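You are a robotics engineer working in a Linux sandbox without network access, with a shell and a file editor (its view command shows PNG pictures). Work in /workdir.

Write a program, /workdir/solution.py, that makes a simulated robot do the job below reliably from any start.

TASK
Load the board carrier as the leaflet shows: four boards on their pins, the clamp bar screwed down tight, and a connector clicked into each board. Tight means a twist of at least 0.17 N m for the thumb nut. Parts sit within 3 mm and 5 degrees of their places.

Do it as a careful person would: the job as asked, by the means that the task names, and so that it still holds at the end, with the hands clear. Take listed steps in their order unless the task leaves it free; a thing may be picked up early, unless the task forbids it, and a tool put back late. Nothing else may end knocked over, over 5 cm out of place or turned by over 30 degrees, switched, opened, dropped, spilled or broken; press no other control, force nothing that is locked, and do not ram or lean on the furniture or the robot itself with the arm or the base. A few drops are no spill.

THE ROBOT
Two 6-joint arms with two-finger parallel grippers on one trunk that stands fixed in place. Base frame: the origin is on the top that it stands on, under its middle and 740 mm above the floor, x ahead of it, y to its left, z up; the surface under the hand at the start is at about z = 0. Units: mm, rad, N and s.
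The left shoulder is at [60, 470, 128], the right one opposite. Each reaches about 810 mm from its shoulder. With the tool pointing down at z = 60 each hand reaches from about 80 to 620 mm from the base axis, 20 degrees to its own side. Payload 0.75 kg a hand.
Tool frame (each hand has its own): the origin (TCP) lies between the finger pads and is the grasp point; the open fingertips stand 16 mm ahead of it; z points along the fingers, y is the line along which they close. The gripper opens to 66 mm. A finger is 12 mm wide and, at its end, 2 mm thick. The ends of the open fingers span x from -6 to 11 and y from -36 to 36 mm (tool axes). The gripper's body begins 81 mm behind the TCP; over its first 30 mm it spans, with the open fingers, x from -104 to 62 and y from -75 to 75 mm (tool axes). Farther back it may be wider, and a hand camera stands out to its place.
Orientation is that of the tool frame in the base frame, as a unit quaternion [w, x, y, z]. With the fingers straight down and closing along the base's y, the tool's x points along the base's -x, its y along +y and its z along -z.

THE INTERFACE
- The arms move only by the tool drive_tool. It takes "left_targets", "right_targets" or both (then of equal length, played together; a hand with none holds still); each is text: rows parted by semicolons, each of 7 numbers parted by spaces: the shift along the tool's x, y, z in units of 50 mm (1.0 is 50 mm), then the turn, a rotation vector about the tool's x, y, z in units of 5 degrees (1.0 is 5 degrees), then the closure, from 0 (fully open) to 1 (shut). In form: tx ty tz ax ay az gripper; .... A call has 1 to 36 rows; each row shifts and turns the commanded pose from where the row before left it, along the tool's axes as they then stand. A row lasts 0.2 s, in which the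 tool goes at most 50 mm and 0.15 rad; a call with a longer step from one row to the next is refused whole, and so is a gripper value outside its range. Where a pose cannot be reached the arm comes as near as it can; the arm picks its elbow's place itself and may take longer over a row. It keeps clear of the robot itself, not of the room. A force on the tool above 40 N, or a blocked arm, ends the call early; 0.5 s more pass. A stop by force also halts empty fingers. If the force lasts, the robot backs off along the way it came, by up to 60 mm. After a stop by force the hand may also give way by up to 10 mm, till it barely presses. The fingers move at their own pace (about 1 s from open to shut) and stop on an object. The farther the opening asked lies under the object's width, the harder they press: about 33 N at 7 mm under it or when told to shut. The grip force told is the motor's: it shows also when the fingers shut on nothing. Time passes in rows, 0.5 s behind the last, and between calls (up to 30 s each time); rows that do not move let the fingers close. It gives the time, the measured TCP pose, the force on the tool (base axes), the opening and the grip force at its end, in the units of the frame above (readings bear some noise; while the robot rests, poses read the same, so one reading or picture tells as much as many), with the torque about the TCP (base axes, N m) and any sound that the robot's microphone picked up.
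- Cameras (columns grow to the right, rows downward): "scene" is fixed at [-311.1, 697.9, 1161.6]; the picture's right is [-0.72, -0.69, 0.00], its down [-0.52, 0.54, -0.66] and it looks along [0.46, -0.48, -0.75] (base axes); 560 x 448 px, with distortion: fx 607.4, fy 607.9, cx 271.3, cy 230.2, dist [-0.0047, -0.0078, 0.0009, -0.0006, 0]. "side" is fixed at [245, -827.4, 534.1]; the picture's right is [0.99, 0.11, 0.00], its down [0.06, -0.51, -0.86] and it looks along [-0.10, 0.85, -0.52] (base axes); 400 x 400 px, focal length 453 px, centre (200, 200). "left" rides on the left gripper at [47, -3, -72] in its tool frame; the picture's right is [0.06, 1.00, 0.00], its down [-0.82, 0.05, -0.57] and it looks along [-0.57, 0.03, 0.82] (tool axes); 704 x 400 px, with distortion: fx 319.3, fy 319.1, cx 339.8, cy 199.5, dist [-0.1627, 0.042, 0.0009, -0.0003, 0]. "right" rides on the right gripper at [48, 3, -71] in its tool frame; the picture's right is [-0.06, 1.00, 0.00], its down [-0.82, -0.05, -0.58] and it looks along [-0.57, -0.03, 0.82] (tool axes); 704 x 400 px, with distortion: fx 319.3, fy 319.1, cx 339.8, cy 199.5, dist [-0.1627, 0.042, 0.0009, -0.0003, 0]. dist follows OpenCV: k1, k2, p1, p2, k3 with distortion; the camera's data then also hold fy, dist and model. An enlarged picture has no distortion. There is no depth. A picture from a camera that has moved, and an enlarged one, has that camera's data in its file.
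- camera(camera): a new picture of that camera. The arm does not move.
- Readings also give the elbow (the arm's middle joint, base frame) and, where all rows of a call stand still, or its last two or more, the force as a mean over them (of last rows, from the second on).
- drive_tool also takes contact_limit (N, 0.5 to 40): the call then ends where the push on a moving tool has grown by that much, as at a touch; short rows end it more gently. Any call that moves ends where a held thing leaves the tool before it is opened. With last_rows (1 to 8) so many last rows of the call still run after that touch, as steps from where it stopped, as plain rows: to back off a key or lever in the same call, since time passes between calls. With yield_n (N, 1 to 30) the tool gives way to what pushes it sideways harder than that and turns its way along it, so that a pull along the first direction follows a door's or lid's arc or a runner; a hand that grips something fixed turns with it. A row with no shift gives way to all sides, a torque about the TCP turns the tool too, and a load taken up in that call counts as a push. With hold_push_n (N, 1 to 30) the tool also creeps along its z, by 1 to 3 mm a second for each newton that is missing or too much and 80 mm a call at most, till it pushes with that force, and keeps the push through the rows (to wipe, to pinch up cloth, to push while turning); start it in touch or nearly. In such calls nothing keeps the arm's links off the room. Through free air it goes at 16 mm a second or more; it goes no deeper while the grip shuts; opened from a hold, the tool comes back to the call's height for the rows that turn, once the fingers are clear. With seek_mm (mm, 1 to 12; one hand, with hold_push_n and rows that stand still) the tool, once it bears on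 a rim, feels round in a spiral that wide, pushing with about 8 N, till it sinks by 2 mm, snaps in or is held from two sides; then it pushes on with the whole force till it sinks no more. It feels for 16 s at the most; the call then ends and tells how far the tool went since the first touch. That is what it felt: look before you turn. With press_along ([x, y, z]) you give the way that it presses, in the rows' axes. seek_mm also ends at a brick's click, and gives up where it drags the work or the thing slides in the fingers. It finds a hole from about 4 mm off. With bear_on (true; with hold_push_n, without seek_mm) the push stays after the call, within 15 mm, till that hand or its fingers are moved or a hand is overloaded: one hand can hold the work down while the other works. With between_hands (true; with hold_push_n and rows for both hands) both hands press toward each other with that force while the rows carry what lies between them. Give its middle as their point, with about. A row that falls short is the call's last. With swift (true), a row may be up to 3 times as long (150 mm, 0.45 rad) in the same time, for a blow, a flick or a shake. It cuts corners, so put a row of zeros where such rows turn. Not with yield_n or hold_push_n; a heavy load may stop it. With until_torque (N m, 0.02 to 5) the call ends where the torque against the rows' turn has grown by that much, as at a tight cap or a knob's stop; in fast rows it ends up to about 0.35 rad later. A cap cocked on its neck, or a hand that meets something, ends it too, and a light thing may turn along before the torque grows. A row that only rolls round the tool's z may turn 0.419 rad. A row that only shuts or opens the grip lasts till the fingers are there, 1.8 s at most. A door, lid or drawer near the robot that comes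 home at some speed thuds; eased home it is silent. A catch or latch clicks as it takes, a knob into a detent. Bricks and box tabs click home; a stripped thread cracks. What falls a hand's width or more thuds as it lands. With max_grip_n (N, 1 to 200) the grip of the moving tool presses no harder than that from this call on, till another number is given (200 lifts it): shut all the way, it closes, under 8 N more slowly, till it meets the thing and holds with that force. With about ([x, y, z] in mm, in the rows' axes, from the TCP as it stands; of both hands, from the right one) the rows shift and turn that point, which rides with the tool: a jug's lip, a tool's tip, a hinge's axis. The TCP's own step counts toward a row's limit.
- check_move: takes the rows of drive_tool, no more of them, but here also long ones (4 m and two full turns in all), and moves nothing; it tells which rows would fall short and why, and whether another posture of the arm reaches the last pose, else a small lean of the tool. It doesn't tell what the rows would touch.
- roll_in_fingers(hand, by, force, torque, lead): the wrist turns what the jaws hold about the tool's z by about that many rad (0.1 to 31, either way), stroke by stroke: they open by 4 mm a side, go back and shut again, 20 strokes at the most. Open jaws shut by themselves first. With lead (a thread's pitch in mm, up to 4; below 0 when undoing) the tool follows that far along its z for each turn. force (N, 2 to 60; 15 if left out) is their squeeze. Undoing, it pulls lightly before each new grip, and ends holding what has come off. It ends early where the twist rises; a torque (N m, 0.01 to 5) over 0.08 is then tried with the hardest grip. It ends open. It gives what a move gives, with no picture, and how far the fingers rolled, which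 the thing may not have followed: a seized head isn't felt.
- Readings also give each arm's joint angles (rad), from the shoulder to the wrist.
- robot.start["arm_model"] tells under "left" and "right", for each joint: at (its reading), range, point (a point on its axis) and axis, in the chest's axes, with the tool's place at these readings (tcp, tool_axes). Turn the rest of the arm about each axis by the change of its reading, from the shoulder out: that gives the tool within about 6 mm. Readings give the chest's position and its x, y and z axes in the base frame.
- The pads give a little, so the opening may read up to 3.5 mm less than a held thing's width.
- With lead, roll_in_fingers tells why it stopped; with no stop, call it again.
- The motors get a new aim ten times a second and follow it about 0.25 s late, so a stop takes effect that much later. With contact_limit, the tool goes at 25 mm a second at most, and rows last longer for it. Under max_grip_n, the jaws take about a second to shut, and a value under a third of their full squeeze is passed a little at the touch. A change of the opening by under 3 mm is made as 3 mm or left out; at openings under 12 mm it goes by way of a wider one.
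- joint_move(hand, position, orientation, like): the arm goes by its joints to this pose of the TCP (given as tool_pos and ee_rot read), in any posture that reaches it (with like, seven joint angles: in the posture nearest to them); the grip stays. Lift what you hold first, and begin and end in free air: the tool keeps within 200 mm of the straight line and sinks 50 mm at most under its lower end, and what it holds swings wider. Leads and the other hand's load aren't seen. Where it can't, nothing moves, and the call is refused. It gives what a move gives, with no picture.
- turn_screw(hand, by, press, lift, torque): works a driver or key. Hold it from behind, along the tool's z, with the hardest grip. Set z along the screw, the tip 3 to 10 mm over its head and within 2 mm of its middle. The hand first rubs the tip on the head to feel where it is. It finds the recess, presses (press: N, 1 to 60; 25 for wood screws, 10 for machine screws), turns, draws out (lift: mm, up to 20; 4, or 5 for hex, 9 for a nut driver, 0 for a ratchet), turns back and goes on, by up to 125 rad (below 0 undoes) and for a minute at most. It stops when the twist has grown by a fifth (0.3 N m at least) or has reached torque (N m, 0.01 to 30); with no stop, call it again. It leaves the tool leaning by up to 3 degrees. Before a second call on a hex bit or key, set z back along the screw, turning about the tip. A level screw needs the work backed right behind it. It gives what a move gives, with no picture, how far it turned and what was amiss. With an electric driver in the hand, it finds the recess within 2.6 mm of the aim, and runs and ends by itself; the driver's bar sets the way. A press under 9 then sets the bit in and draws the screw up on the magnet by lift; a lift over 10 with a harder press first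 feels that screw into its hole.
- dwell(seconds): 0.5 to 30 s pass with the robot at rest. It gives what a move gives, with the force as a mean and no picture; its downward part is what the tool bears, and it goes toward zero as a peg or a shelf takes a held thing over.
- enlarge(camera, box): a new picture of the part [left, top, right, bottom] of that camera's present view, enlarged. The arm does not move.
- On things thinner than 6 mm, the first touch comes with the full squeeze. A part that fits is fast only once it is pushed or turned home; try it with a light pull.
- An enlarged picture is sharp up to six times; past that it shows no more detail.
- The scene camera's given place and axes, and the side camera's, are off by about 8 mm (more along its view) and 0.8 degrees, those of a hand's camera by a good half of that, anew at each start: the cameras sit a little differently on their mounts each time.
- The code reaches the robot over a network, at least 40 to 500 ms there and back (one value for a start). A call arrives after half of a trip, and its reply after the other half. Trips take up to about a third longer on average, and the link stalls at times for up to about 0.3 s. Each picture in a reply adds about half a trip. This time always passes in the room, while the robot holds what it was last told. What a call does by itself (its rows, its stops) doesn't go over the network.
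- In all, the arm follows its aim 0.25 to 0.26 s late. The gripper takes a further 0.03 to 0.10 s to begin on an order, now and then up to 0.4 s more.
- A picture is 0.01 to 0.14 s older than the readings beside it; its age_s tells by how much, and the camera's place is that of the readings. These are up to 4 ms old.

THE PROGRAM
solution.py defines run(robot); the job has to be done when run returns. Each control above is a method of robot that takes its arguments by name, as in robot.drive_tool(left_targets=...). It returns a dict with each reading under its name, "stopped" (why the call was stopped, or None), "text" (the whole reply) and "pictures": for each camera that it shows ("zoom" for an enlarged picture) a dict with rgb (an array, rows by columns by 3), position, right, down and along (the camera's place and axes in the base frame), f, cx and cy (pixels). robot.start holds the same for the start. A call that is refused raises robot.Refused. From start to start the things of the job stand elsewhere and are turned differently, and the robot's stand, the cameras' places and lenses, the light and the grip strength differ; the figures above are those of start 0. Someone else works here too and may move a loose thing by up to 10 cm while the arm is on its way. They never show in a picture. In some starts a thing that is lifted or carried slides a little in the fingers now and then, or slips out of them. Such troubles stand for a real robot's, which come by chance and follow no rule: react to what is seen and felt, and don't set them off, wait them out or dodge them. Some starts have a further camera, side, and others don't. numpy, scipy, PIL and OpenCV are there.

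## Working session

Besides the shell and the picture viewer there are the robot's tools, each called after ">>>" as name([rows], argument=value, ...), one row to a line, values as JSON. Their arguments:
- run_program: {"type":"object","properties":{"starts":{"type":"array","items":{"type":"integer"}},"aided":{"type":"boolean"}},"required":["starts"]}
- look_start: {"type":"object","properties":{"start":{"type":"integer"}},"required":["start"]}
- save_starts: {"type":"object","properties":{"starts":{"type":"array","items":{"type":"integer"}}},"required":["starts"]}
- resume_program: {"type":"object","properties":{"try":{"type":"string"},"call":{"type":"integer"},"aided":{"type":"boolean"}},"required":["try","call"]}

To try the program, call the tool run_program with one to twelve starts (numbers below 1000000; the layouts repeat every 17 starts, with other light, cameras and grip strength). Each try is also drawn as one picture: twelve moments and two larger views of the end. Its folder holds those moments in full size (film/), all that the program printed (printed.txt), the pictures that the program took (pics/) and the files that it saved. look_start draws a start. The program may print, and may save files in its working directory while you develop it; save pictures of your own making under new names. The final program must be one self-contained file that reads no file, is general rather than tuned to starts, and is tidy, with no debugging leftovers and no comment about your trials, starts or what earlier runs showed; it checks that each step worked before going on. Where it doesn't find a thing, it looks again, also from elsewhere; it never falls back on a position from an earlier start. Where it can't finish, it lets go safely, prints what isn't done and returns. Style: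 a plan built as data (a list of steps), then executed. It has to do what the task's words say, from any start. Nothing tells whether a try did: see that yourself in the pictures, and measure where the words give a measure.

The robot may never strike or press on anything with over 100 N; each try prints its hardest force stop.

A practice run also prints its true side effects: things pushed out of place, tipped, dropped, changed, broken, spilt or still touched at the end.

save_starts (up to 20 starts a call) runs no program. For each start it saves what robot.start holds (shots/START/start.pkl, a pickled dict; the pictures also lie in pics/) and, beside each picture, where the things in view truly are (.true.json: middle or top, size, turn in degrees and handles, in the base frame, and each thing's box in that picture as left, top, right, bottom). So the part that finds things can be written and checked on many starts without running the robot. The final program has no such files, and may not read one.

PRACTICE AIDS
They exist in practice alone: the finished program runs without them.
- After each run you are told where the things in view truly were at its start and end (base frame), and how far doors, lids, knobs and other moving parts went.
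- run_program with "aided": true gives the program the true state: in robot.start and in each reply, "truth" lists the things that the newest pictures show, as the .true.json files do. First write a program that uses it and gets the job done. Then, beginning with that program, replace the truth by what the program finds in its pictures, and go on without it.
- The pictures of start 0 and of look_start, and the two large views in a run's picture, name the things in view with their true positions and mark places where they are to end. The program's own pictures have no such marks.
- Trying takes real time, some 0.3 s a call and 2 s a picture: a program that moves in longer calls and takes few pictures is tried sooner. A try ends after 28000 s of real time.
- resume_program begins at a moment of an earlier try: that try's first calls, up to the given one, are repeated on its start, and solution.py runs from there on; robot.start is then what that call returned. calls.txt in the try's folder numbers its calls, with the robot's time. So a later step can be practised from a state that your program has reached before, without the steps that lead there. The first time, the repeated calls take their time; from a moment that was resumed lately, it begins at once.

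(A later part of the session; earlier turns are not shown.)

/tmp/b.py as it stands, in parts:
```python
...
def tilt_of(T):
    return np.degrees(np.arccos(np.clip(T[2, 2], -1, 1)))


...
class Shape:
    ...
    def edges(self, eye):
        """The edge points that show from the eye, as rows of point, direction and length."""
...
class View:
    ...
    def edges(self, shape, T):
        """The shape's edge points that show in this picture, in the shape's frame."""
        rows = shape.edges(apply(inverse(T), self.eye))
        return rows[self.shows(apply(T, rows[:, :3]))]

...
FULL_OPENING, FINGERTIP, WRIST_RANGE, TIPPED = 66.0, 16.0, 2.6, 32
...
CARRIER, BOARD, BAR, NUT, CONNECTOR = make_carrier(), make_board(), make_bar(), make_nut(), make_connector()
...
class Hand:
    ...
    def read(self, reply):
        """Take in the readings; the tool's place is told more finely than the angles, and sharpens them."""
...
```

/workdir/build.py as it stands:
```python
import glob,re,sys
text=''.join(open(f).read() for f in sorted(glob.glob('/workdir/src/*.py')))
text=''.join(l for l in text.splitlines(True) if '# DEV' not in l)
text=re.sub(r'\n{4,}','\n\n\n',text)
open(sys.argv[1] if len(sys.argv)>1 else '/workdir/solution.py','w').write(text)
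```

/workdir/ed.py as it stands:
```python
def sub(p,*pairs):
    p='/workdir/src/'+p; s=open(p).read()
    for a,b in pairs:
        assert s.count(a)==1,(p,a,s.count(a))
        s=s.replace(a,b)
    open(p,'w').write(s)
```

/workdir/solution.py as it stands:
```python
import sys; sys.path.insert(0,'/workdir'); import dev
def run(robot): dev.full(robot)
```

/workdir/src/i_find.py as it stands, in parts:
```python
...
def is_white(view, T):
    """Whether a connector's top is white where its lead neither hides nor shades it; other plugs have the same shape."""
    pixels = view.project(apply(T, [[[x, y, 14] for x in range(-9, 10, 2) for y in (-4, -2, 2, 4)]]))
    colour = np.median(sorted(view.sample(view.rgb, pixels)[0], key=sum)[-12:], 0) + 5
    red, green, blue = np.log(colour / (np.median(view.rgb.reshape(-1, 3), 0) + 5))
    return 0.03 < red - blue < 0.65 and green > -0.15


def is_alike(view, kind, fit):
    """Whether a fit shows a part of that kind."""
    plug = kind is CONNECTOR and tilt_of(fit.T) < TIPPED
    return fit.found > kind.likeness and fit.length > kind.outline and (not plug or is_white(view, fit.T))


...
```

```bash
cd /workdir; python3 - <<'E'
from ed import sub
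sub('i_find.py',('''    """Whether a fit shows a part of that kind."""
    plug = kind is CONNECTOR and tilt_of(fit.T) < TIPPED
    return fit.found > kind.likeness and fit.length > kind.outline and (not plug or is_white(view, fit.T))
''','''    """Whether a fit shows a part of that kind; a standing connector is told by its colour too, and needs fewer edges."""
    share = min(fit.found / kind.likeness, fit.length / kind.outline)
    if kind is CONNECTOR and tilt_of(fit.T) < TIPPED:
        return share > 0.85 and is_white(view, fit.T)
    return share > 1
'''))
E
python3 build.py /tmp/b.py; python3 - <<'E'
import ast,re,collections
src=open('/tmp/b.py').read(); t=ast.parse(src)
names=collections.Counter(re.findall(r'[A-Za-z_]\w*',re.sub(r'""".*?"""','',src,flags=re.S)))
print('once:',[n.name for n in ast.walk(t) if isinstance(n,(ast.FunctionDef,ast.ClassDef)) and names[n.name]<2])
print('consts once:',[x.id for n in t.body if isinstance(n,ast.Assign) for x in ast.walk(n.targets[0]) if isinstance(x,ast.Name) and names[x.id]<2])
for f in ast.walk(t):
    if isinstance(f,ast.FunctionDef):
        st={x.id for x in ast.walk(f) if isinstance(x,ast.Name) and isinstance(x.ctx,ast.Store)}|{a.arg for a in f.args.args}
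        ld={x.id for x in ast.walk(f) if isinstance(x,ast.Name) and isinstance(x.ctx,ast.Load)}
        if st-ld-{'_','self'}: print(f.name,st-ld)
attrs=collections.Counter(x.attr for x in ast.walk(t) if isinstance(x,ast.Attribute) and isinstance(x.ctx,ast.Load))
print({x.attr for x in ast.walk(t) if isinstance(x,ast.Attribute) and isinstance(x.ctx,ast.Store) and not attrs[x.attr]})
import builtins
defined={n.name for n in ast.walk(t) if isinstance(n,(ast.FunctionDef,ast.ClassDef))}|{x.id for x in ast.walk(t) if isinstance(x,ast.Name) and isinstance(x.ctx,ast.Store)}|{a.arg for a in ast.walk(t) if isinstance(a,ast.arg)}|set(dir(builtins))|{a.asname or a.name for n in ast.walk(t) if isinstance(n,(ast.Import,ast.ImportFrom)) for a in n.names}|{h.name for h in ast.walk(t) if isinstance(h,ast.ExceptHandler)}
print('undefined',{x.id for x in ast.walk(t) if isinstance(x,ast.Name)}-defined)
print(len(src.splitlines()),max(map(len,src.splitlines())),sum(len(l)>125 for l in src.splitlines()))
E
cat src/b_shape.py; sed -n 70,200p src/c_view.py
```

```text
once: ['__add__']
consts once: []
set()
undefined set()
2183 128 3


# ---------------------------------------------------------------- shapes

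def block(x, y, z, bevel=0.0):
    """Corners of a box with the given spans and bevelled edges."""
    return np.array([[x[i] + bevel * (1 - 2 * i) * (axis != 0), y[j] + bevel * (1 - 2 * j) * (axis != 1),
                      z[k] + bevel * (1 - 2 * k) * (axis != 2)]
                     for i in (0, 1) for j in (0, 1) for k in (0, 1) for axis in range(3 if bevel else 1)], float)


def ring(x, y, z, radius, sides=24):
    a = np.arange(sides) * 2 * np.pi / sides
    return np.c_[x + radius * np.cos(a), y + radius * np.sin(a), np.full(sides, float(z))]


def rod(x, y, *levels, sides=24):
    """Corners of an upright round solid from (height, radius) pairs."""
    return np.vstack([ring(x, y, z, radius, sides) for z, radius in levels])


def edge_rows(a, b, n1, n2, step):
    """Points along an edge, each with the edge's direction, its two faces' normals and its length."""
    length = norm(b - a)
    count = max(1, int(round(length / step)))
    points = a + (np.arange(count)[:, None] + 0.5) / count * (b - a)
    return np.c_[points, np.tile(np.r_[(b - a) / length, n1, n2, length / count], (count, 1))]


class Shape:
    """Convex solids and level marks, as points along their edges and as things that hide or block.

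    A mark shows from the side on which its loop runs anticlockwise.
    """

    def __init__(self, solids=(), marks=(), step=2.0):
        self.solids, self.planes, rows = list(solids), [], [np.zeros((0, 13))]
        for corners in solids:
            hull = ConvexHull(corners)
            self.planes.append(np.unique(hull.equations.round(4), axis=0))
            for i, face in enumerate(hull.simplices):
                for k, j in enumerate(hull.neighbors[i]):
                    n1, n2 = hull.equations[i, :3], hull.equations[j, :3]
                    if j > i and n1 @ n2 < 0.9999:
                        rows.append(edge_rows(*corners[np.delete(face, k)], n1, n2, step))
        for loop in marks:
            facing = np.sign(np.cross(loop[1] - loop[0], loop[2] - loop[1])[2]) * UP
            rows += [edge_rows(a, b, facing, facing, step) for a, b in zip(loop, np.roll(loop, -1, axis=0))]
        self.rows = np.vstack(rows)

    @property
    def corners(self):
        return np.vstack(self.solids)

    def moved(self, T):
        shape, R = Shape(), T[:3, :3]
        shape.solids = [apply(T, s) for s in self.solids]
        shape.planes = [np.c_[p[:, :3] @ R.T, p[:, 3] - p[:, :3] @ R.T @ T[:3, 3]] for p in self.planes]
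        shape.rows = np.c_[apply(T, self.rows[:, :3]),
                           (self.rows[:, 3:12].reshape(-1, 3) @ R.T).reshape(-1, 9), self.rows[:, 12]]
        return shape

    def __add__(self, other):
        shape = Shape()
        shape.solids, shape.planes = self.solids + other.solids, self.planes + other.planes
        shape.rows = np.vstack([self.rows, other.rows])
        return shape

    def hides(self, eye, points, grow=-0.1):
        """Which of the points lie behind or inside a solid, as seen from the eye."""
        hidden = np.zeros(len(points), bool)
        rays = points - eye
        unit = rays / norm(rays, 1)[:, None]
        for corners, planes in zip(self.solids, self.planes):
            middle = corners.mean(0) - eye
            radius = norm(corners - eye - middle, 1).max() + abs(grow)
            near = np.flatnonzero(middle @ middle - (unit @ middle) ** 2 < radius ** 2)
            rate = rays[near] @ planes[:, :3].T
            rate[np.abs(rate) < 1e-9] = 1e-9
            at = (grow - planes[:, 3] - planes[:, :3] @ eye) / rate
            enter = np.where(rate < 0, at, 0).max(1, initial=0)
            hidden[near] |= enter < np.where(rate > 0, at, 1).min(1, initial=1)
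        return hidden

    def edges(self, eye):
        """The edge points that show from the eye, as rows of point, direction and length."""
        rows = self.rows
        rays = eye - rows[:, :3]
        faces = [(rays * rows[:, k:k + 3]).sum(1) > 0 for k in (6, 9)]
        bend = (rows[:, 6:9] * rows[:, 9:12]).sum(1)
        rounded = (bend > 0.9) & (bend < 0.9999)
        rows = rows[np.where(rounded, faces[0] ^ faces[1], faces[0] | faces[1])]
        return rows[~self.hides(eye, rows[:, :3])][:, [0, 1, 2, 3, 4, 5, 12]]


class Bulk:
    """A shape made ready for quick questions about room."""

    def __init__(self, shape):
        self.planes = shape.planes
        self.points = np.vstack([shape.rows[:, :3], shape.corners])
        self.low, self.high = (np.array([pick(s, 0) for s in shape.solids]) for pick in (np.min, np.max))

    def distance(self, points, most):
        """How near the points come to the solids, up to the given distance."""
        points = points[np.all((points > self.low.min(0) - most) & (points < self.high.max(0) + most), 1)]
        if len(points):
            near = np.all((self.low < points.max(0) + most) & (self.high > points.min(0) - most), 1)
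            for k in np.flatnonzero(near):
                box = np.maximum(self.low[k] - points, points - self.high[k]).max(1)
                close = box < most
                faces = (points[close] @ self.planes[k][:, :3].T + self.planes[k][:, 3]).max(1)
                most = np.maximum(faces, box[close]).min(initial=most)
        return most

    def gap(self, other, T, most):
        """The gap to another bulk at the pose T, up to the given width."""
        return other.distance(apply(inverse(T), self.points), self.distance(apply(T, other.points), most))
        power = self.steps(pixels, normals, reach)
        before, mid, after = power[:, :-2], power[:, 1:-1], power[:, 2:]
        peak = (mid > before) & (mid >= after)
        offsets = np.arange(-reach, reach + 1) + np.where(
            peak, 0.5 * (before - after) / np.minimum(before - 2 * mid + after, -1e-6), 0)
        merit = peak * mid / (mid + 25) * np.exp(-0.5 * (offsets / (0.6 * reach)) ** 2)
        pick = np.arange(len(pixels)), merit.argmax(1)
        return offsets[pick], (mid * peak)[pick]

    def edge_maps(self, shrink):
        """How sure an edge lies near each pixel of the shrunk picture, for eight directions of its normal."""
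        if shrink not in self.maps:
            tone = cv2.resize(self.tone, None, fx=1 / shrink, fy=1 / shrink, interpolation=cv2.INTER_AREA)
            tone = cv2.GaussianBlur(tone, (0, 0), 0.7)
            gx, gy = (cv2.Sobel(tone, -1, *d, ksize=3) / 4 for d in ((1, 0), (0, 1)))
            xx, xy, yy = (gx * gx).mean(2), (gx * gy).mean(2), (gy * gy).mean(2)
            maps = []
            for angle in np.arange(8) * np.pi / 8:
                c, s = np.cos(angle), np.sin(angle)
                power = c * c * xx + 2 * c * s * xy + s * s * yy
                sure = ((power / (xx + yy + 1e-3)) ** 3 * power / (power + 64)).astype(np.float32)
                sure = cv2.GaussianBlur(cv2.dilate(sure, np.ones((3, 3), np.uint8)), (0, 0), 1)
                maps.append(sure - 0.5 * cv2.blur(sure, (19, 19)))
            self.maps[shrink] = maps
        return self.maps[shrink]

    def search(self, shape, guesses, reach_mm, grain_mm, keep, normal=None):
        """The poses that suit the picture best, from the guesses slid across the normal or the line of sight."""
        best, shown = [], None
        for T in guesses:
            if shown is None or norm(apart(shown, T)[3:]) > 0.25:
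                rows, shown = self.edges(shape, T), T
                rows = rows[::1 + len(rows) // 300]
            pixels, normals, scale = self.across(rows, T)
            ok = self.inside(pixels)
            if ok.sum() < 12:
                continue
            centre = apply(T, rows[ok, :3].mean(0))
            if not best:
                per_mm = self.focal[0] / self.depth(centre)
                shrink = max(1, round(grain_mm * per_mm))
                reach = int(np.clip(reach_mm * per_mm / shrink, 2, 90))
                maps = [cv2.copyMakeBorder(m, *[reach + 1] * 4, cv2.BORDER_CONSTANT) for m in self.edge_maps(shrink)]
            bins = np.round(np.arctan2(normals[:, 1], normals[:, 0]) * 8 / np.pi).astype(int) % 8
            weights = (rows[:, 6] * scale)[ok]
            score = np.zeros((2 * reach + 1, 2 * reach + 1), np.float32)
            for (x, y), b, w in zip(((pixels[ok] + 0.5) / shrink).astype(int) + 1, bins[ok], weights / weights.sum()):
                score += np.float32(w) * maps[b][y:y + 2 * reach + 1, x:x + 2 * reach + 1]
            slope = (self.project(centre + np.eye(3)) - self.project(centre)).T / shrink
            slope = np.vstack([slope, centre - self.eye if normal is None else normal])
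            for _ in range(2):
                y, x = np.unravel_index(score.argmax(), score.shape)
                best.append((score[y, x], pose(np.linalg.solve(slope, [x - reach, y - reach, 0])) @ T))
                score[max(y - 3, 0):y + 4, max(x - 3, 0):x + 4] = -1
        best.sort(key=lambda item: -item[0])
        return [T for _, T in best[:keep]]


class Fit:
    """A shape's pose, what the edges alone tell of it, and the share and length of edges found and looked for."""

    def __init__(self, T, information=np.zeros((6, 6)), found=0.0, length=0.0):
        self.T, self.information, self.found, self.length = T, information, found, length


def fit_edges(views, shape, guess, doubt, reach_mm=(2, 1.2, 0.7, 0.5), start=None):
    """Pull a shape's edges onto the steps in pictures; doubt is the guess's spread in the shape's own axes."""
    T, prior = guess if start is None else start, np.diag(doubt ** -2.0)
    for stage, mm in enumerate(reach_mm):
        if stage in (0, len(reach_mm) - 2):
            shown = [(view, view.edges(shape, T)) for view in views]
        parts = []
        for view, rows in shown:
            if len(rows) < 12:
                continue
            points = apply(T, rows[:, :3])
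            per_mm = view.focal[0] / np.median(view.depth(points))
            reach = int(np.clip(round(mm * per_mm), 2, 30))
            pixels, normals, scale = view.across(rows, T)
            offsets, power = view.match(pixels, normals, reach)
            slope = np.stack([((view.project(points + 0.1 * T[:3, k]) - pixels) * normals).sum(1) * 10
                              for k in range(3)], 1)
            seen = rows[:, 6] * np.minimum(1, scale / per_mm)
            sigma = np.hypot(0.35, 0.06 * per_mm)
            parts.append(np.c_[slope, np.cross(rows[:, :3], slope), offsets, power ** 2 / (power ** 2 + 36),
                               seen, np.full(len(rows), sigma), np.full(len(rows), max(0.3 * reach, 1.5 * sigma))])
        if not parts:
            return Fit(T)
        data = np.vstack(parts)
        J, (offsets, strength, seen, sigma, width) = data[:, :6], data[:, 6:].T
        off, step = untwist(inverse(guess) @ T), np.zeros(6)
        for _ in range(5):
            agree = strength / (1 + ((offsets - J @ step) / width) ** 2) ** 2
            weight = agree * seen / 6 / np.maximum(sigma, width / 1.5) ** 2
            information = J.T @ (J * weight[:, None])
            step = np.linalg.solve(information + prior, J.T @ (weight * offsets) - prior @ off)
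        T = T @ twist(step)
    found = (strength * seen * (np.abs(offsets - J @ step) < 2.2 * sigma)).sum() / seen.sum()
    return Fit(T, information, found, seen.sum())


def best_fit(view, shape, guesses, doubt, reach_mm, grain_mm=0.7, keep=4, normal=None):
    """Search round the guesses, fit the likeliest poses, and try the best one a little nearer and farther."""
    fits = [(Fit(guesses[0]), None)]
    reaches = [mm for mm in (4 * grain_mm, 2.5 * grain_mm, 1.5 * grain_mm) if mm > 0.8] + [0.7, 0.5]
    for start in view.search(shape, guesses, reach_mm, grain_mm, keep, normal):
        guess = min(guesses, key=lambda T: norm(apart(T, start)[3:]) + 1e-4 * norm(apart(T, start)[:3]))
        fits.append((fit_edges([view], shape, guess, doubt, reaches, start), guess))
    enough = 0.6 * max(fit.length for fit, _ in fits)
    best, guess = max(fits, key=lambda item: item[0].found * min(item[0].length, enough))
    rows = view.edges(shape, best.T)
    if best.found < 0.25 or len(rows) == 0:
        return best
    ray = apply(best.T, rows[:, :3].mean(0)) - view.eye
    return max([best] + [fit_edges([view], shape, guess, doubt, reaches[-3:], pose(share * ray) @ best.T)
                         for share in (-0.02, 0.02)], key=lambda fit: fit.found * min(fit.length, enough))
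```

```bash
cd /workdir && python3 build.py && wc -l solution.py && python3 -c "import ast;ast.parse(open('solution.py').read());print('ok')" && ls src && cp solution.py old/solution_052.py && cp -r src old/src_052
```

```text
2183 solution.py
ok
a_base.py
b_shape.py
c_view.py
d_parts.py
e_kin.py
f_hand.py
g_bench.py
h_map.py
i_find.py
j_plan.py
k_skills.py
l_nuts.py
z_run.py
```

>>> run_program(starts=[110,103,105,111,109,108], aided=false)

```text
start 110: the program ran to its end; ended at 1225 s after 780 calls; force stops 0; side effects: none; picture: runs/052_start110/film.png
truly, at the start (base frame, mm): board carrier middle [145.0, -199.0, 31.0], turned 105.0 degrees; sensor board middle [245.0, 218.0, 17.0], turned -76.0 degrees; sensor board middle [261.0, 145.0, 17.0], turned -81.0 degrees; sensor board middle [327.0, 235.0, 17.0], turned -79.0 degrees; sensor board middle [343.0, 163.0, 17.0], turned -75.0 degrees; clamp bar middle [332.0, -223.0, 17.0], turned -110.0 degrees; sensor connector middle [474.0, -215.0, 19.0], turned -115.0 degrees; sensor connector middle [378.0, -418.0, 19.0], turned -161.0 degrees; sensor connector middle [503.0, -447.0, 19.0], turned 147.0 degrees; sensor connector middle [428.0, -409.0, 19.0], turned -121.0 degrees; thumb nut middle [464.0, -122.0, 7.0], turned 163.0 degrees; thumb nut middle [381.0, -509.0, 7.0], turned 31.0 degrees; board rest middle [294.0, 190.0, 6.0], turned -78.0 degrees; bar rest middle [332.0, -223.0, 6.0], turned -110.0 degrees; carrier leaflet middle [618.0, -116.0, 133.0], turned -90.0 degrees; red scrap tray middle [315.0, 360.0, 15.0], turned -90.0 degrees
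truly, at the end (base frame, mm): board carrier middle [144.0, -200.0, 31.0], turned 104.0 degrees; sensor board middle [122.0, -113.0, 37.0], turned 104.0 degrees; sensor board middle [166.0, -287.0, 37.0], turned 104.0 degrees; sensor board middle [151.0, -229.0, 37.0], turned 104.0 degrees; sensor board middle [137.0, -171.0, 37.0], turned 104.0 degrees; clamp bar middle [132.0, -203.0, 47.0], turned -76.0 degrees; sensor connector middle [136.0, -109.0, 53.0], turned 104.0 degrees; sensor connector middle [181.0, -283.0, 53.0], turned 104.0 degrees; sensor connector middle [151.0, -167.0, 53.0], turned 104.0 degrees; sensor connector middle [166.0, -225.0, 53.0], turned 103.0 degrees; thumb nut middle [99.0, -75.0, 59.0], turned 161.0 degrees; thumb nut middle [165.0, -331.0, 59.0], turned 128.0 degrees; red scrap tray middle [315.0, 360.0, 15.0], turned -90.0 degrees; scorched sensor plug middle [414.0, 530.0, 19.0], turned -84.0 degrees; bar rest middle [332.0, -224.0, 6.0], turned -110.0 degrees; board rest middle [294.0, 190.0, 6.0], turned -78.0 degrees
done: cameras checked
done: carrier and parts found
done: board 1 on its pins
done: board 2 on its pins
done: board 3 on its pins
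done: board 4 on its pins
done: clamp bar on the studs
done: thumb nut 1 on its stud
done: thumb nut 1 run down
done: thumb nut 2 on its stud
done: thumb nut 2 run down
done: thumb nut 2 tight
done: thumb nut 1 tight
done: connector clicked into board 1
done: connector clicked into board 2
done: connector clicked into board 3
done: connector clicked into board 4
done: hands clear

start 103: the program ran to its end; ended at 1101 s after 685 calls; force stops 0; side effects: none; picture: runs/052_start103/film.png
truly, at the start (base frame, mm): board carrier middle [302.0, -3.0, 31.0], turned -93.0 degrees; sensor board middle [251.0, 310.0, 17.0], turned -91.0 degrees; sensor board middle [247.0, 237.0, 17.0], turned -96.0 degrees; sensor board middle [335.0, 306.0, 17.0], turned -94.0 degrees; sensor board middle [331.0, 232.0, 17.0], turned -90.0 degrees; clamp bar middle [429.0, -47.0, 17.0], turned -89.0 degrees; sensor connector middle [257.0, -264.0, 19.0], turned 126.0 degrees; sensor connector middle [175.0, -45.0, 19.0], turned 115.0 degrees; sensor connector middle [360.0, -296.0, 19.0], turned -72.0 degrees; sensor connector middle [359.0, -253.0, 19.0], turned -89.0 degrees; thumb nut middle [187.0, 103.0, 7.0], turned -153.0 degrees; thumb nut middle [173.0, -247.0, 7.0], turned 109.0 degrees; bar rest middle [429.0, -47.0, 6.0], turned -89.0 degrees; board rest middle [291.0, 271.0, 6.0], turned -93.0 degrees; carrier leaflet middle [612.0, -90.0, 133.0], turned -92.0 degrees; red scrap tray middle [315.0, 460.0, 15.0], turned -90.0 degrees
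truly, at the end (base frame, mm): board carrier middle [301.0, -2.0, 31.0], turned -93.0 degrees; sensor board middle [305.0, 87.0, 37.0], turned -93.0 degrees; sensor board middle [300.0, -32.0, 37.0], turned -93.0 degrees; sensor board middle [302.0, 28.0, 37.0], turned -92.0 degrees; sensor board middle [297.0, -92.0, 37.0], turned -93.0 degrees; clamp bar middle [314.0, -2.0, 47.0], turned -93.0 degrees; sensor connector middle [285.0, -32.0, 53.0], turned -93.0 degrees; sensor connector middle [282.0, -91.0, 53.0], turned -92.0 degrees; sensor connector middle [287.0, 28.0, 53.0], turned -92.0 degrees; sensor connector middle [289.0, 88.0, 53.0], turned -94.0 degrees; thumb nut middle [319.0, 129.0, 59.0], turned 65.0 degrees; thumb nut middle [307.0, -135.0, 59.0], turned -75.0 degrees; red scrap tray middle [315.0, 460.0, 15.0], turned -90.0 degrees; board rest middle [291.0, 271.0, 6.0], turned -93.0 degrees; scorched sensor plug middle [414.0, 630.0, 19.0], turned -84.0 degrees; sensor unit leaflet middle [603.0, 660.0, 133.0], turned -90.0 degrees
done: cameras checked
done: carrier and parts found
done: board 4 on its pins
done: board 3 on its pins
done: board 2 on its pins
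done: board 1 on its pins
done: clamp bar on the studs
done: thumb nut 1 on its stud
done: thumb nut 1 run down
done: thumb nut 2 on its stud
done: thumb nut 2 run down
done: thumb nut 2 tight
done: thumb nut 1 tight
done: connector clicked into board 4
done: connector clicked into board 3
done: connector clicked into board 2
done: connector clicked into board 1
done: hands clear

start 105: the program ran to its end; ended at 1594 s after 930 calls; force stops 0; side effects: none; picture: runs/052_start105/film.png
truly, at the start (base frame, mm): board carrier middle [245.0, -33.0, 31.0], turned 79.0 degrees; sensor board middle [203.0, 278.0, 17.0], turned -66.0 degrees; sensor board middle [231.0, 209.0, 17.0], turned -71.0 degrees; sensor board middle [281.0, 309.0, 17.0], turned -69.0 degrees; sensor board middle [309.0, 241.0, 17.0], turned -65.0 degrees; clamp bar middle [423.0, -2.0, 17.0], turned -90.0 degrees; sensor connector middle [272.0, -241.0, 19.0], turned -125.0 degrees; sensor connector middle [126.0, -260.0, 19.0], turned -7.0 degrees; sensor connector middle [473.0, 7.0, 19.0], turned -138.0 degrees; sensor connector middle [135.0, -305.0, 19.0], turned -62.0 degrees; thumb nut middle [369.0, 37.0, 7.0], turned -28.0 degrees; thumb nut middle [335.0, -284.0, 7.0], turned 60.0 degrees; bar rest middle [423.0, -2.0, 6.0], turned -90.0 degrees; board rest middle [256.0, 259.0, 6.0], turned -68.0 degrees; carrier leaflet middle [609.0, 16.0, 133.0], turned -88.0 degrees
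truly, at the end (base frame, mm): board carrier middle [244.0, -32.0, 31.0], turned 79.0 degrees; sensor board middle [249.0, -2.0, 37.0], turned 80.0 degrees; sensor board middle [238.0, -61.0, 37.0], turned 79.0 degrees; sensor board middle [260.0, 56.0, 37.0], turned 79.0 degrees; sensor board middle [227.0, -120.0, 37.0], turned 79.0 degrees; clamp bar middle [231.0, -29.0, 47.0], turned 79.0 degrees; sensor connector middle [242.0, -123.0, 53.0], turned 79.0 degrees; sensor connector middle [253.0, -64.0, 53.0], turned 80.0 degrees; sensor connector middle [275.0, 54.0, 53.0], turned 79.0 degrees; sensor connector middle [264.0, -5.0, 53.0], turned 80.0 degrees; thumb nut middle [256.0, 100.0, 59.0], turned -67.0 degrees; thumb nut middle [208.0, -159.0, 59.0], turned 150.0 degrees; red scrap tray middle [315.0, 460.0, 15.0], turned -90.0 degrees; board rest middle [256.0, 260.0, 6.0], turned -68.0 degrees; scorched sensor plug middle [414.0, 630.0, 19.0], turned -84.0 degrees; sensor unit leaflet middle [603.0, 660.0, 133.0], turned -90.0 degrees
done: cameras checked
done: carrier and parts found
done: board 1 on its pins
done: board 2 on its pins
done: board 3 on its pins
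done: board 4 on its pins
done: clamp bar on the studs
done: thumb nut 1 on its stud
done: thumb nut 1 run down
setback at 'thumb nut 2 on its stud': the nut is not seen where it should be
done: thumb nut 2 on its stud
done: thumb nut 2 run down
done: thumb nut 2 tight
done: thumb nut 1 tight
done: connector clicked into board 1
done: connector clicked into board 2
done: connector clicked into board 3
setback at 'connector clicked into board 4': the connector is not seen where it should be
done: connector clicked into board 4
done: hands clear

start 111: the program ran to its end; ended at 1075 s after 667 calls; force stops 0; side effects: none; picture: runs/052_start111/film.png
truly, at the start (base frame, mm): board carrier middle [180.0, -194.0, 31.0], turned 156.0 degrees; sensor board middle [214.0, 69.0, 17.0], turned -93.0 degrees; sensor board middle [207.0, -5.0, 17.0], turned -98.0 degrees; sensor board middle [297.0, 61.0, 17.0], turned -96.0 degrees; sensor board middle [291.0, -13.0, 17.0], turned -92.0 degrees; clamp bar middle [427.0, -117.0, 17.0], turned -106.0 degrees; sensor connector middle [407.0, -357.0, 19.0], turned -17.0 degrees; sensor connector middle [217.0, -390.0, 19.0], turned -129.0 degrees; sensor connector middle [289.0, -389.0, 19.0], turned -33.0 degrees; sensor connector middle [378.0, -449.0, 19.0], turned -98.0 degrees; thumb nut middle [516.0, -484.0, 7.0], turned -138.0 degrees; thumb nut middle [336.0, -581.0, 7.0], turned 92.0 degrees; scorched sensor plug middle [414.0, 430.0, 19.0], turned -84.0 degrees; sensor unit leaflet middle [604.0, 460.0, 133.0], turned -90.0 degrees; red scrap tray middle [315.0, 260.0, 15.0], turned -90.0 degrees; carrier leaflet middle [605.0, -234.0, 133.0], turned -90.0 degrees
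truly, at the end (base frame, mm): board carrier middle [178.0, -198.0, 31.0], turned 155.0 degrees; sensor board middle [206.0, -210.0, 37.0], turned 155.0 degrees; sensor board middle [97.0, -160.0, 37.0], turned 155.0 degrees; sensor board middle [151.0, -185.0, 37.0], turned 155.0 degrees; sensor board middle [260.0, -235.0, 37.0], turned 155.0 degrees; clamp bar middle [173.0, -209.0, 47.0], turned -25.0 degrees; sensor connector middle [103.0, -146.0, 53.0], turned 155.0 degrees; sensor connector middle [212.0, -196.0, 53.0], turned 155.0 degrees; sensor connector middle [266.0, -222.0, 53.0], turned 155.0 degrees; sensor connector middle [158.0, -171.0, 53.0], turned 155.0 degrees; thumb nut middle [53.0, -154.0, 59.0], turned -146.0 degrees; thumb nut middle [293.0, -264.0, 59.0], turned -89.0 degrees; scorched sensor plug middle [414.0, 430.0, 19.0], turned -84.0 degrees; red scrap tray middle [315.0, 260.0, 15.0], turned -90.0 degrees; sensor unit leaflet middle [604.0, 460.0, 133.0], turned -90.0 degrees; carrier leaflet middle [605.0, -234.0, 133.0], turned -90.0 degrees
done: cameras checked
done: carrier and parts found
done: board 1 on its pins
done: board 4 on its pins
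done: board 2 on its pins
done: board 3 on its pins
done: clamp bar on the studs
done: thumb nut 1 on its stud
done: thumb nut 1 run down
done: thumb nut 2 on its stud
done: thumb nut 2 run down
done: thumb nut 2 tight
done: thumb nut 1 tight
done: connector clicked into board 1
done: connector clicked into board 4
done: connector clicked into board 2
done: connector clicked into board 3
done: hands clear

start 109: the program ran to its end; ended at 1236 s after 737 calls; force stops 0; side effects: none; picture: runs/052_start109/film.png
truly, at the start (base frame, mm): board carrier middle [217.0, 47.0, 31.0], turned -126.0 degrees; sensor board middle [199.0, 350.0, 17.0], turned -93.0 degrees; sensor board middle [193.0, 277.0, 17.0], turned -98.0 degrees; sensor board middle [283.0, 343.0, 17.0], turned -96.0 degrees; sensor board middle [277.0, 270.0, 17.0], turned -92.0 degrees; clamp bar middle [414.0, 93.0, 17.0], turned -87.0 degrees; sensor connector middle [563.0, -189.0, 19.0], turned -159.0 degrees; sensor connector middle [372.0, -218.0, 19.0], turned 9.0 degrees; sensor connector middle [381.0, -109.0, 19.0], turned 41.0 degrees; sensor connector middle [317.0, -210.0, 19.0], turned 100.0 degrees; thumb nut middle [328.0, -363.0, 7.0], turned -53.0 degrees; thumb nut middle [405.0, -280.0, 7.0], turned 17.0 degrees; bar rest middle [414.0, 93.0, 6.0], turned -87.0 degrees; board rest middle [238.0, 310.0, 6.0], turned -95.0 degrees; carrier leaflet middle [566.0, 96.0, 133.0], turned -88.0 degrees; red scrap tray middle [315.0, 510.0, 15.0], turned -90.0 degrees
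truly, at the end (base frame, mm): board carrier middle [217.0, 48.0, 31.0], turned -125.0 degrees; sensor board middle [269.0, 122.0, 37.0], turned -126.0 degrees; sensor board middle [165.0, -25.0, 37.0], turned -125.0 degrees; sensor board middle [234.0, 73.0, 37.0], turned -125.0 degrees; sensor board middle [199.0, 23.0, 37.0], turned -125.0 degrees; clamp bar middle [227.0, 40.0, 47.0], turned 55.0 degrees; sensor connector middle [256.0, 130.0, 53.0], turned -126.0 degrees; sensor connector middle [222.0, 81.0, 53.0], turned -126.0 degrees; sensor connector middle [152.0, -16.0, 53.0], turned -125.0 degrees; sensor connector middle [187.0, 32.0, 53.0], turned -125.0 degrees; thumb nut middle [150.0, -67.0, 59.0], turned 135.0 degrees; thumb nut middle [303.0, 149.0, 59.0], turned -72.0 degrees; red scrap tray middle [315.0, 510.0, 15.0], turned -90.0 degrees; board rest middle [238.0, 310.0, 6.0], turned -95.0 degrees; scorched sensor plug middle [414.0, 680.0, 19.0], turned -84.0 degrees; bar rest middle [414.0, 93.0, 6.0], turned -87.0 degrees
done: cameras checked
done: carrier and parts found
done: board 4 on its pins
done: board 3 on its pins
done: board 2 on its pins
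done: board 1 on its pins
done: clamp bar on the studs
done: thumb nut 1 on its stud
done: thumb nut 1 run down
done: thumb nut 2 on its stud
done: thumb nut 2 run down
done: thumb nut 2 tight
done: thumb nut 1 tight
done: connector clicked into board 4
done: connector clicked into board 3
done: connector clicked into board 2
done: connector clicked into board 1
done: hands clear

start 108: the program ran to its end; ended at 1105 s after 691 calls; force stops 0; side effects: none; picture: runs/052_start108/film.png
truly, at the start (base frame, mm): board carrier middle [188.0, -33.0, 31.0], turned 107.0 degrees; sensor board middle [290.0, 287.0, 17.0], turned -94.0 degrees; sensor board middle [283.0, 213.0, 17.0], turned -99.0 degrees; sensor board middle [374.0, 278.0, 17.0], turned -97.0 degrees; sensor board middle [367.0, 205.0, 17.0], turned -93.0 degrees; clamp bar middle [348.0, -94.0, 17.0], turned -75.0 degrees; sensor connector middle [342.0, -289.0, 19.0], turned 103.0 degrees; sensor connector middle [234.0, -268.0, 19.0], turned 61.0 degrees; sensor connector middle [282.0, -310.0, 19.0], turned 36.0 degrees; sensor connector middle [217.0, -391.0, 19.0], turned 77.0 degrees; thumb nut middle [432.0, -207.0, 7.0], turned -180.0 degrees; thumb nut middle [442.0, -281.0, 7.0], turned -135.0 degrees; bar rest middle [348.0, -94.0, 6.0], turned -75.0 degrees; board rest middle [329.0, 246.0, 6.0], turned -96.0 degrees; carrier leaflet middle [621.0, -46.0, 133.0], turned -90.0 degrees
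truly, at the end (base frame, mm): board carrier middle [188.0, -33.0, 31.0], turned 107.0 degrees; sensor board middle [180.0, -5.0, 37.0], turned 107.0 degrees; sensor board middle [214.0, -120.0, 37.0], turned 106.0 degrees; sensor board middle [162.0, 53.0, 37.0], turned 107.0 degrees; sensor board middle [197.0, -62.0, 37.0], turned 107.0 degrees; clamp bar middle [176.0, -37.0, 47.0], turned -73.0 degrees; sensor connector middle [194.0, 0.0, 53.0], turned 107.0 degrees; sensor connector middle [228.0, -115.0, 53.0], turned 106.0 degrees; sensor connector middle [211.0, -57.0, 53.0], turned 107.0 degrees; sensor connector middle [176.0, 58.0, 53.0], turned 107.0 degrees; thumb nut middle [215.0, -163.0, 59.0], turned -56.0 degrees; thumb nut middle [138.0, 90.0, 59.0], turned -116.0 degrees; red scrap tray middle [315.0, 460.0, 15.0], turned -90.0 degrees; board rest middle [329.0, 246.0, 6.0], turned -96.0 degrees; bar rest middle [348.0, -94.0, 6.0], turned -75.0 degrees; sensor unit leaflet middle [604.0, 660.0, 133.0], turned -90.0 degrees
done: cameras checked
done: carrier and parts found
done: board 1 on its pins
done: board 2 on its pins
done: board 3 on its pins
done: board 4 on its pins
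done: clamp bar on the studs
done: thumb nut 1 on its stud
done: thumb nut 1 run down
done: thumb nut 2 on its stud
done: thumb nut 2 run down
done: thumb nut 2 tight
done: thumb nut 1 tight
done: connector clicked into board 1
done: connector clicked into board 2
done: connector clicked into board 3
done: connector clicked into board 4
done: hands clear
```

```bash
cd /workdir && ls runs/052_start105 && cat runs/052_start105/printed.txt | head -40 && grep -n -i "torque\|twist\|roll" runs/052_start105/calls.txt | tail -20
```

```text
calls.txt
film
film.png
pics
printed.txt
solution.py
done: cameras checked
done: carrier and parts found
done: board 1 on its pins
done: board 2 on its pins
done: board 3 on its pins
done: board 4 on its pins
done: clamp bar on the studs
done: thumb nut 1 on its stud
done: thumb nut 1 run down
setback at 'thumb nut 2 on its stud': the nut is not seen where it should be
done: thumb nut 2 on its stud
done: thumb nut 2 run down
done: thumb nut 2 tight
done: thumb nut 1 tight
done: connector clicked into board 1
done: connector clicked into board 2
done: connector clicked into board 3
setback at 'connector clicked into board 4': the connector is not seen where it should be
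done: connector clicked into board 4
done: hands clear
```

View /workdir/runs/052_start105/film.png

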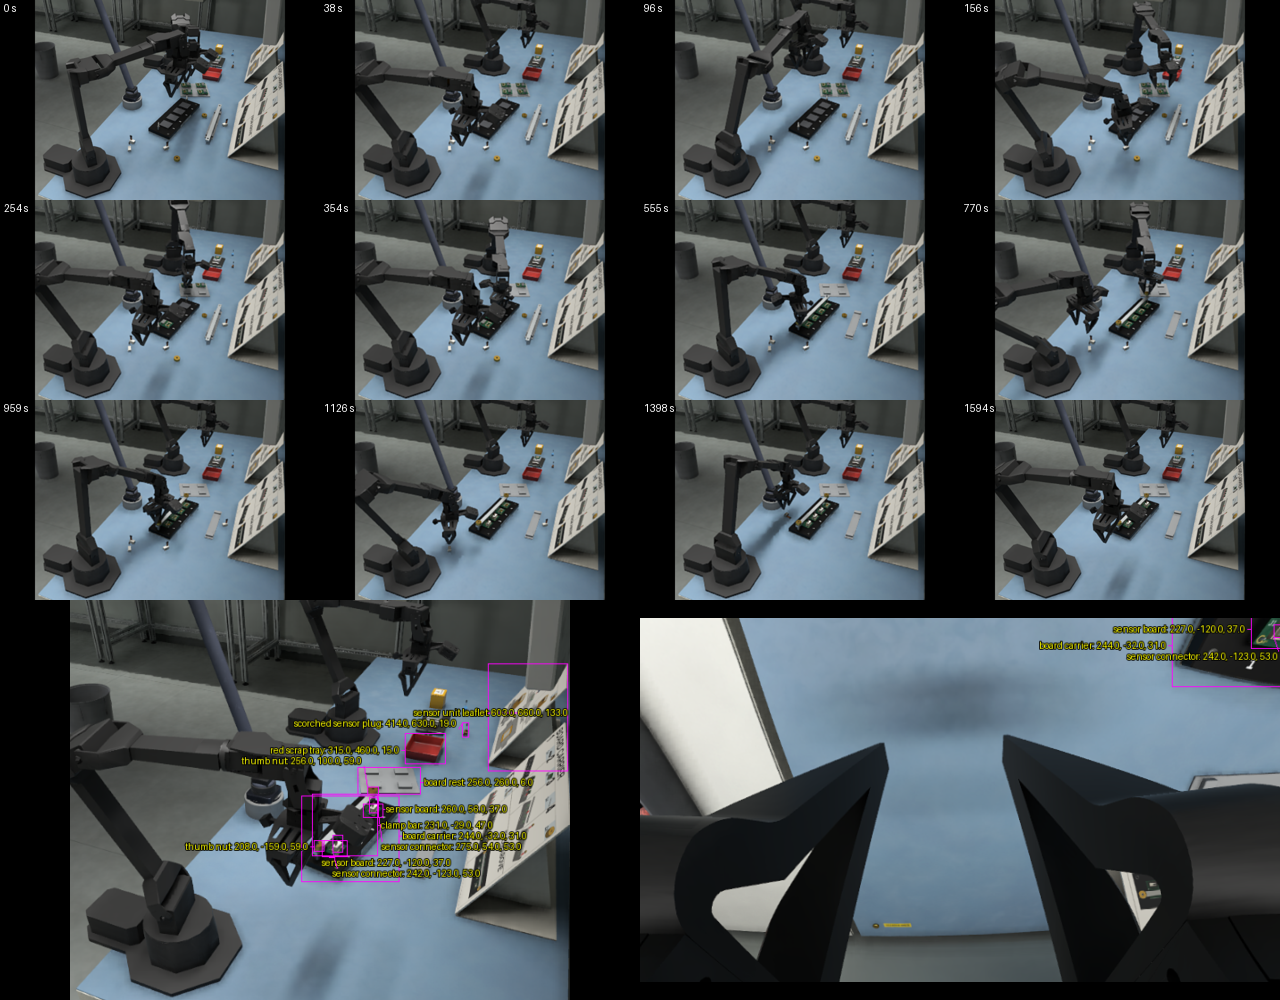

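```bash
cd /workdir && cat src/l_nuts.py src/z_run.py
```

```text
# ---------------------------------------------------------------- screwing a nut down

TIGHT, WELL_TIGHT, WRIST_FRICTION = 0.17, 0.25, 0.03
PITCH, NUT_WIDTH, NUT_GRIP_HEIGHT = 1.0, 24, 20.5
LOOSE_BAR_TOP, CLAMPED_BAR_TOP = BAR_LEVEL + 10, SPACER_TOP + 8


def over(nut, level):
    """How high a nut on its stud stands over a level of the carrier."""
    return nut.local[2, 3] - level


def stroke_room(bench, hand, place):
    """The widest sweep of an upright tool over a place: the yaw at which it starts, and its length in rad."""
    angles = hand.solve(pointing(place, hand.bearing(place)), 0.4)
    if angles is None:
        return 0.0, 0.0
    margins = (Bulk(bench.robot_bulk), 3), (Bulk(bench.leaflets), 12)
    yaws = hand.bearing(place) + np.degrees(hand.linkage.sense * angles[5] - WRIST_RANGE * np.linspace(-1, 1, 27))
    free = [all(room.gap(bench.gripper(36)[1], pointing(place, yaw), mm) >= mm for room, mm in margins) for yaw in yaws]
    runs = [[yaw for yaw, _ in run] for ok, run in itertools.groupby(zip(yaws, free), lambda pair: pair[1]) if ok]
    best = max(runs, key=len, default=[0.0])
    return best[0], np.radians(best[0] - best[-1])


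def see_nut(bench, hand, nut, seat):
    """Measure the carrier and a nut on its stud; gives how high the picture shows it over the loose bar.

    Its turns tell its height more finely, so a small difference is put down to the carrier's pose.
    """
    view = hand.snap(seat_surroundings(nut, seat), 4)
    see_resting(bench, view, bench.carrier, 12)
    guesses = [raised(seat.T, mm) for mm in (-6.5, -4, -1.5, 1)]
    fit = bench.sight(view, nut, guesses, spread((0.5, 0.5, 3), 0.5), 1.5, 0.3)
    higher = apart(nut.T, seen(fit, nut))[2]
    height = over(nut, LOOSE_BAR_TOP) + higher
    tell(hand, f'higher {higher:.1f}')  # DEV
    if abs(higher) < 3:
        bench.carrier.put(raised(bench.carrier.T, higher))
    else:
        nut.put(raised(nut.T, min(higher, -over(nut, THREAD_START))), bench.carrier)
    return height


def reach_nut(bench, nut, seat):
    """Put open fingers round a nut on its stud; gives the hand and the angles between which its wrist may turn."""
    place = apply(nut.T, NUT_GRIP_HEIGHT * UP)
    options = [(hand, *stroke_room(bench, hand, place)) for hand in bench.hands]
    options = [option for option in options if option[2] > 0.7]
    if not options:
        raise NoWay("neither hand has room to turn the nut")
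    hand, yaw, sweep = max(options, key=lambda option: option[2] - norm(place - option[0].linkage.base) / 50)
    hand.open_to(44)
    bench.travel(hand, pointing(place + 35 * UP, yaw))
    see_nut(bench, hand, nut, seat)
    hand.open_to(36)
    hand.glide(pointing(apply(nut.T, NUT_GRIP_HEIGHT * UP), yaw), 1.2)
    hand.step_to(hand.T, 0)
    return hand, hand.wound, hand.wound + sweep


def take_nut(hand, nut, start, off_centre):
    """Roll the open fingers back, centre them and shut them; the pads' middle lies a little along the tool's x."""
    if hand.closure == 1:
        hand.ease()
        hand.open_to(36)
        hand.roll(start - hand.wound)
        hand.renew_aim()
    upright = pointing((0, 0, 0), attitude(hand.T)[1])[:3, :3]
    for _ in range(6):
        miss = apply(nut.T, 9 * UP) - apply(hand.T, (off_centre, 0, NUT_GRIP_HEIGHT - 9))
        miss[2] *= not -3 < miss[2] < 1.5 + over(nut, CLAMPED_BAR_TOP)
        if norm(miss) < 1.2:
            break
        if norm(miss) > 10:
            raise Setback("the fingers are off the nut")
        hand.step_to(pose(hand.T[:3, 3] + miss, turn=upright))
    tell(hand, f'take {miss}')  # DEV
    hand.open_to(0)
    check_grip(hand, nut, NUT_WIDTH)


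def leave_nut(bench, hand, nut, seat):
    hand.roll(-0.04)
    hand.ease()
    hand.open_to(40)
    hand.rise(35)
    return see_nut(bench, hand, nut, seat)


def stroke(bench, hand, nut, angle, step=0.41):
    """Turn a held nut while it runs freely; says whether it met resistance."""
    sunk = hand.roll(angle, step, until_torque=0.12) / 2 / np.pi * PITCH
    nut.put(raised(nut.T, -min(sunk, over(nut, CLAMPED_BAR_TOP))), bench.carrier)
    tell(hand, f'stroke {sunk:.2f} {nut.local[2, 3]:.1f} {truenut(bench, nut)}')  # DEV
    return bool(hand.reply["stopped"]) or hand.torque > 0.14


def run_down(bench, seat):
    """Run a nut down till it is just over the bar; one that is tightened alone would lift the bar's other end."""
    nut = occupant(bench, NUT, seat)
    hand, start, end = reach_nut(bench, nut, seat)
    while over(nut, LOOSE_BAR_TOP) > 0.6:
        take_nut(hand, nut, start, 0.5)
        if stroke(bench, hand, nut, min(end - start, (over(nut, LOOSE_BAR_TOP) - 0.3) / PITCH * 2 * np.pi)):
            break
    if leave_nut(bench, hand, nut, seat) > 3.5:
        raise Setback("the nut does not run down its stud")


def nip_up(hand):
    """Turn a held nut on in short rolls, unless the pads begin to slide off it; gives the highest twist that held."""
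    gripped, twists = hand.T, [0.0, 0.0]
    while len(twists) < 11 and min(twists[-2:]) < WELL_TIGHT and norm(apart(gripped, hand.T)[:2]) < 2:
        hand.roll(0.15)
        twists.append(hand.torque - WRIST_FRICTION)
        tell(hand, f'nip {twists[-1]:.2f}')  # DEV
    return max(map(min, twists, twists[1:]))


def tighten(bench, seat):
    """Turn a nut on till the twist is well over what is asked, or as high as the pads hold on several grips."""
    nut = occupant(bench, NUT, seat)
    hand, start, end = reach_nut(bench, nut, seat)
    reached, resists = [0.0], False
    for _ in range(14):
        take_nut(hand, nut, start, 2.0 if resists else 0.5)
        if resists:
            reached.append(nip_up(hand))
            resists = reached[-1] > 0.08
        else:
            resists = stroke(bench, hand, nut, end - start, 0.16)
        if max(reached) >= WELL_TIGHT or sum(twist >= TIGHT for twist in reached) == 4:
            break
    tell(hand, f'nut at {nut.local[2, 3]:.1f} twist {np.round(reached, 2)}')  # DEV
    if leave_nut(bench, hand, nut, seat) > 2 or max(reached) < TIGHT:
        raise Setback("the nut is not screwed down tight")


# ---------------------------------------------------------------- the plan

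def get_ready(bench):
    park(bench)
    for hand in bench.hands:
        hand.find_mount([hand.plain, hand.snap()])


def park(bench):
    for hand in sorted(bench.hands, key=lambda hand: abs(hand.T[1, 3])):
        bench.travel(hand, bench.rest(hand))


def plug_in(bench, pad):
    install(bench, CONNECTOR, Seat(occupant(bench, BOARD, pad), pose(SOCKET)))


def loading_plan(bench):
    """The leaflet's steps as (title, action, arguments). Near pads stay free longest, as places to hand a board over."""
    boards = [thing.T[:3, 3] for thing in bench.things if thing.kind is BOARD] or [np.zeros(3)]
    pads = sorted(((number, Seat(bench.carrier, pose((x, 0, PAD_TOP)))) for number, x in enumerate(PADS, 1)),
                  key=lambda pad: -norm(pad[1].T[:3, 3] - np.mean(boards, 0)))
    studs = [(number, Seat(bench.carrier, pose((x, y, THREAD_START)), True)) for number, (x, y) in enumerate(STUDS, 1)]
    plan = [(f"board {number} on its pins", install, BOARD, pad) for number, pad in pads]
    plan += [("clamp bar on the studs", install, BAR, Seat(bench.carrier, pose((0, STUDS[0][1], BAR_LEVEL))))]
    for number, stud in studs:
        plan += [(f"thumb nut {number} on its stud", install, NUT, stud), (f"thumb nut {number} run down", run_down, stud)]
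    plan += [(f"thumb nut {number} tight", tighten, stud) for number, stud in studs[::-1]]
    plan += [(f"connector clicked into board {number}", plug_in, pad) for number, pad in pads]
    return plan + [("hands clear", park)]


def free_hand(bench, hand):
    """Leave a hand empty and above the work; a part that it still holds goes back where it was taken from."""
    thing = bench.load(hand)
    hand.ease()
    if thing and is_holding(hand, thing.move.hold.width):
        if hand.T[2, 3] < 80:
            hand.draw_up(thing.kind.entry)
            hand.rise(25)
        lay_down(bench, thing, thing.move.origin, thing.move)
        return
    if thing:
        thing.put(level_pose(thing.T, min(thing.T[2, 3], STUD_TOP)))
        thing.askew = True
    if hand.T[2, 3] < 130:
        hand.open_to(min(hand.opening + 12, FULL_OPENING))
        hand.rise(40)


def recover(bench):
    """Free the hands and look for the parts that they left; unless a mishap with one is the reason, look at everything."""
    held = [thing for thing in map(bench.load, bench.hands) if thing and is_holding(thing.parent, thing.move.hold.width)]
    for hand in bench.hands:
        free_hand(bench, hand)
    found = [find_again(bench, thing) for thing in list(bench.things) if thing.askew]
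    if held or not found or missing(bench):
        take_stock(bench)


def carry_out(bench, plan, prepare_retry):
    """Work through a plan, with a few tries at each step; gives the titles of the steps that are not done."""
    for index, (title, action, *arguments) in enumerate(plan):
        for attempt in range(6):
            try:
                if attempt:
                    prepare_retry(bench)
                ck(bench.robot, title, bench, plan[index:])  # DEV
                action(bench, *arguments)
                print(f"done: {title}")
                break
            except (Setback, bench.robot.Refused) as setback:
                print(f"setback at '{title}': {setback}")
                trouble(bench)  # DEV
        else:
            return [step[0] for step in plan[index:]]
    return []


def give_up(bench):
    """Let go of everything as gently as may be, and take the hands away."""
    for hand in bench.hands:
        try:
            free_hand(bench, hand)
        except (Setback, bench.robot.Refused):
            hand.shift(-max(hand.T[2, 3] - 15, 1) * UP, contact_limit=6)
            hand.open_to(min(hand.opening + 12, FULL_OPENING))
            hand.rise(60)
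    park(bench)


def run(robot):
    bench = Bench(robot)
    undone = carry_out(bench, [("cameras checked", get_ready), ("carrier and parts found", take_stock)], park)
    plan = loading_plan(bench)
    undone = undone + [step[0] for step in plan] if undone else carry_out(bench, plan, recover)
    if undone:
        try:
            give_up(bench)
        except (Setback, robot.Refused) as setback:
            print(f"setback while letting go: {setback}")
        print("NOT DONE: " + "; ".join(undone))
```

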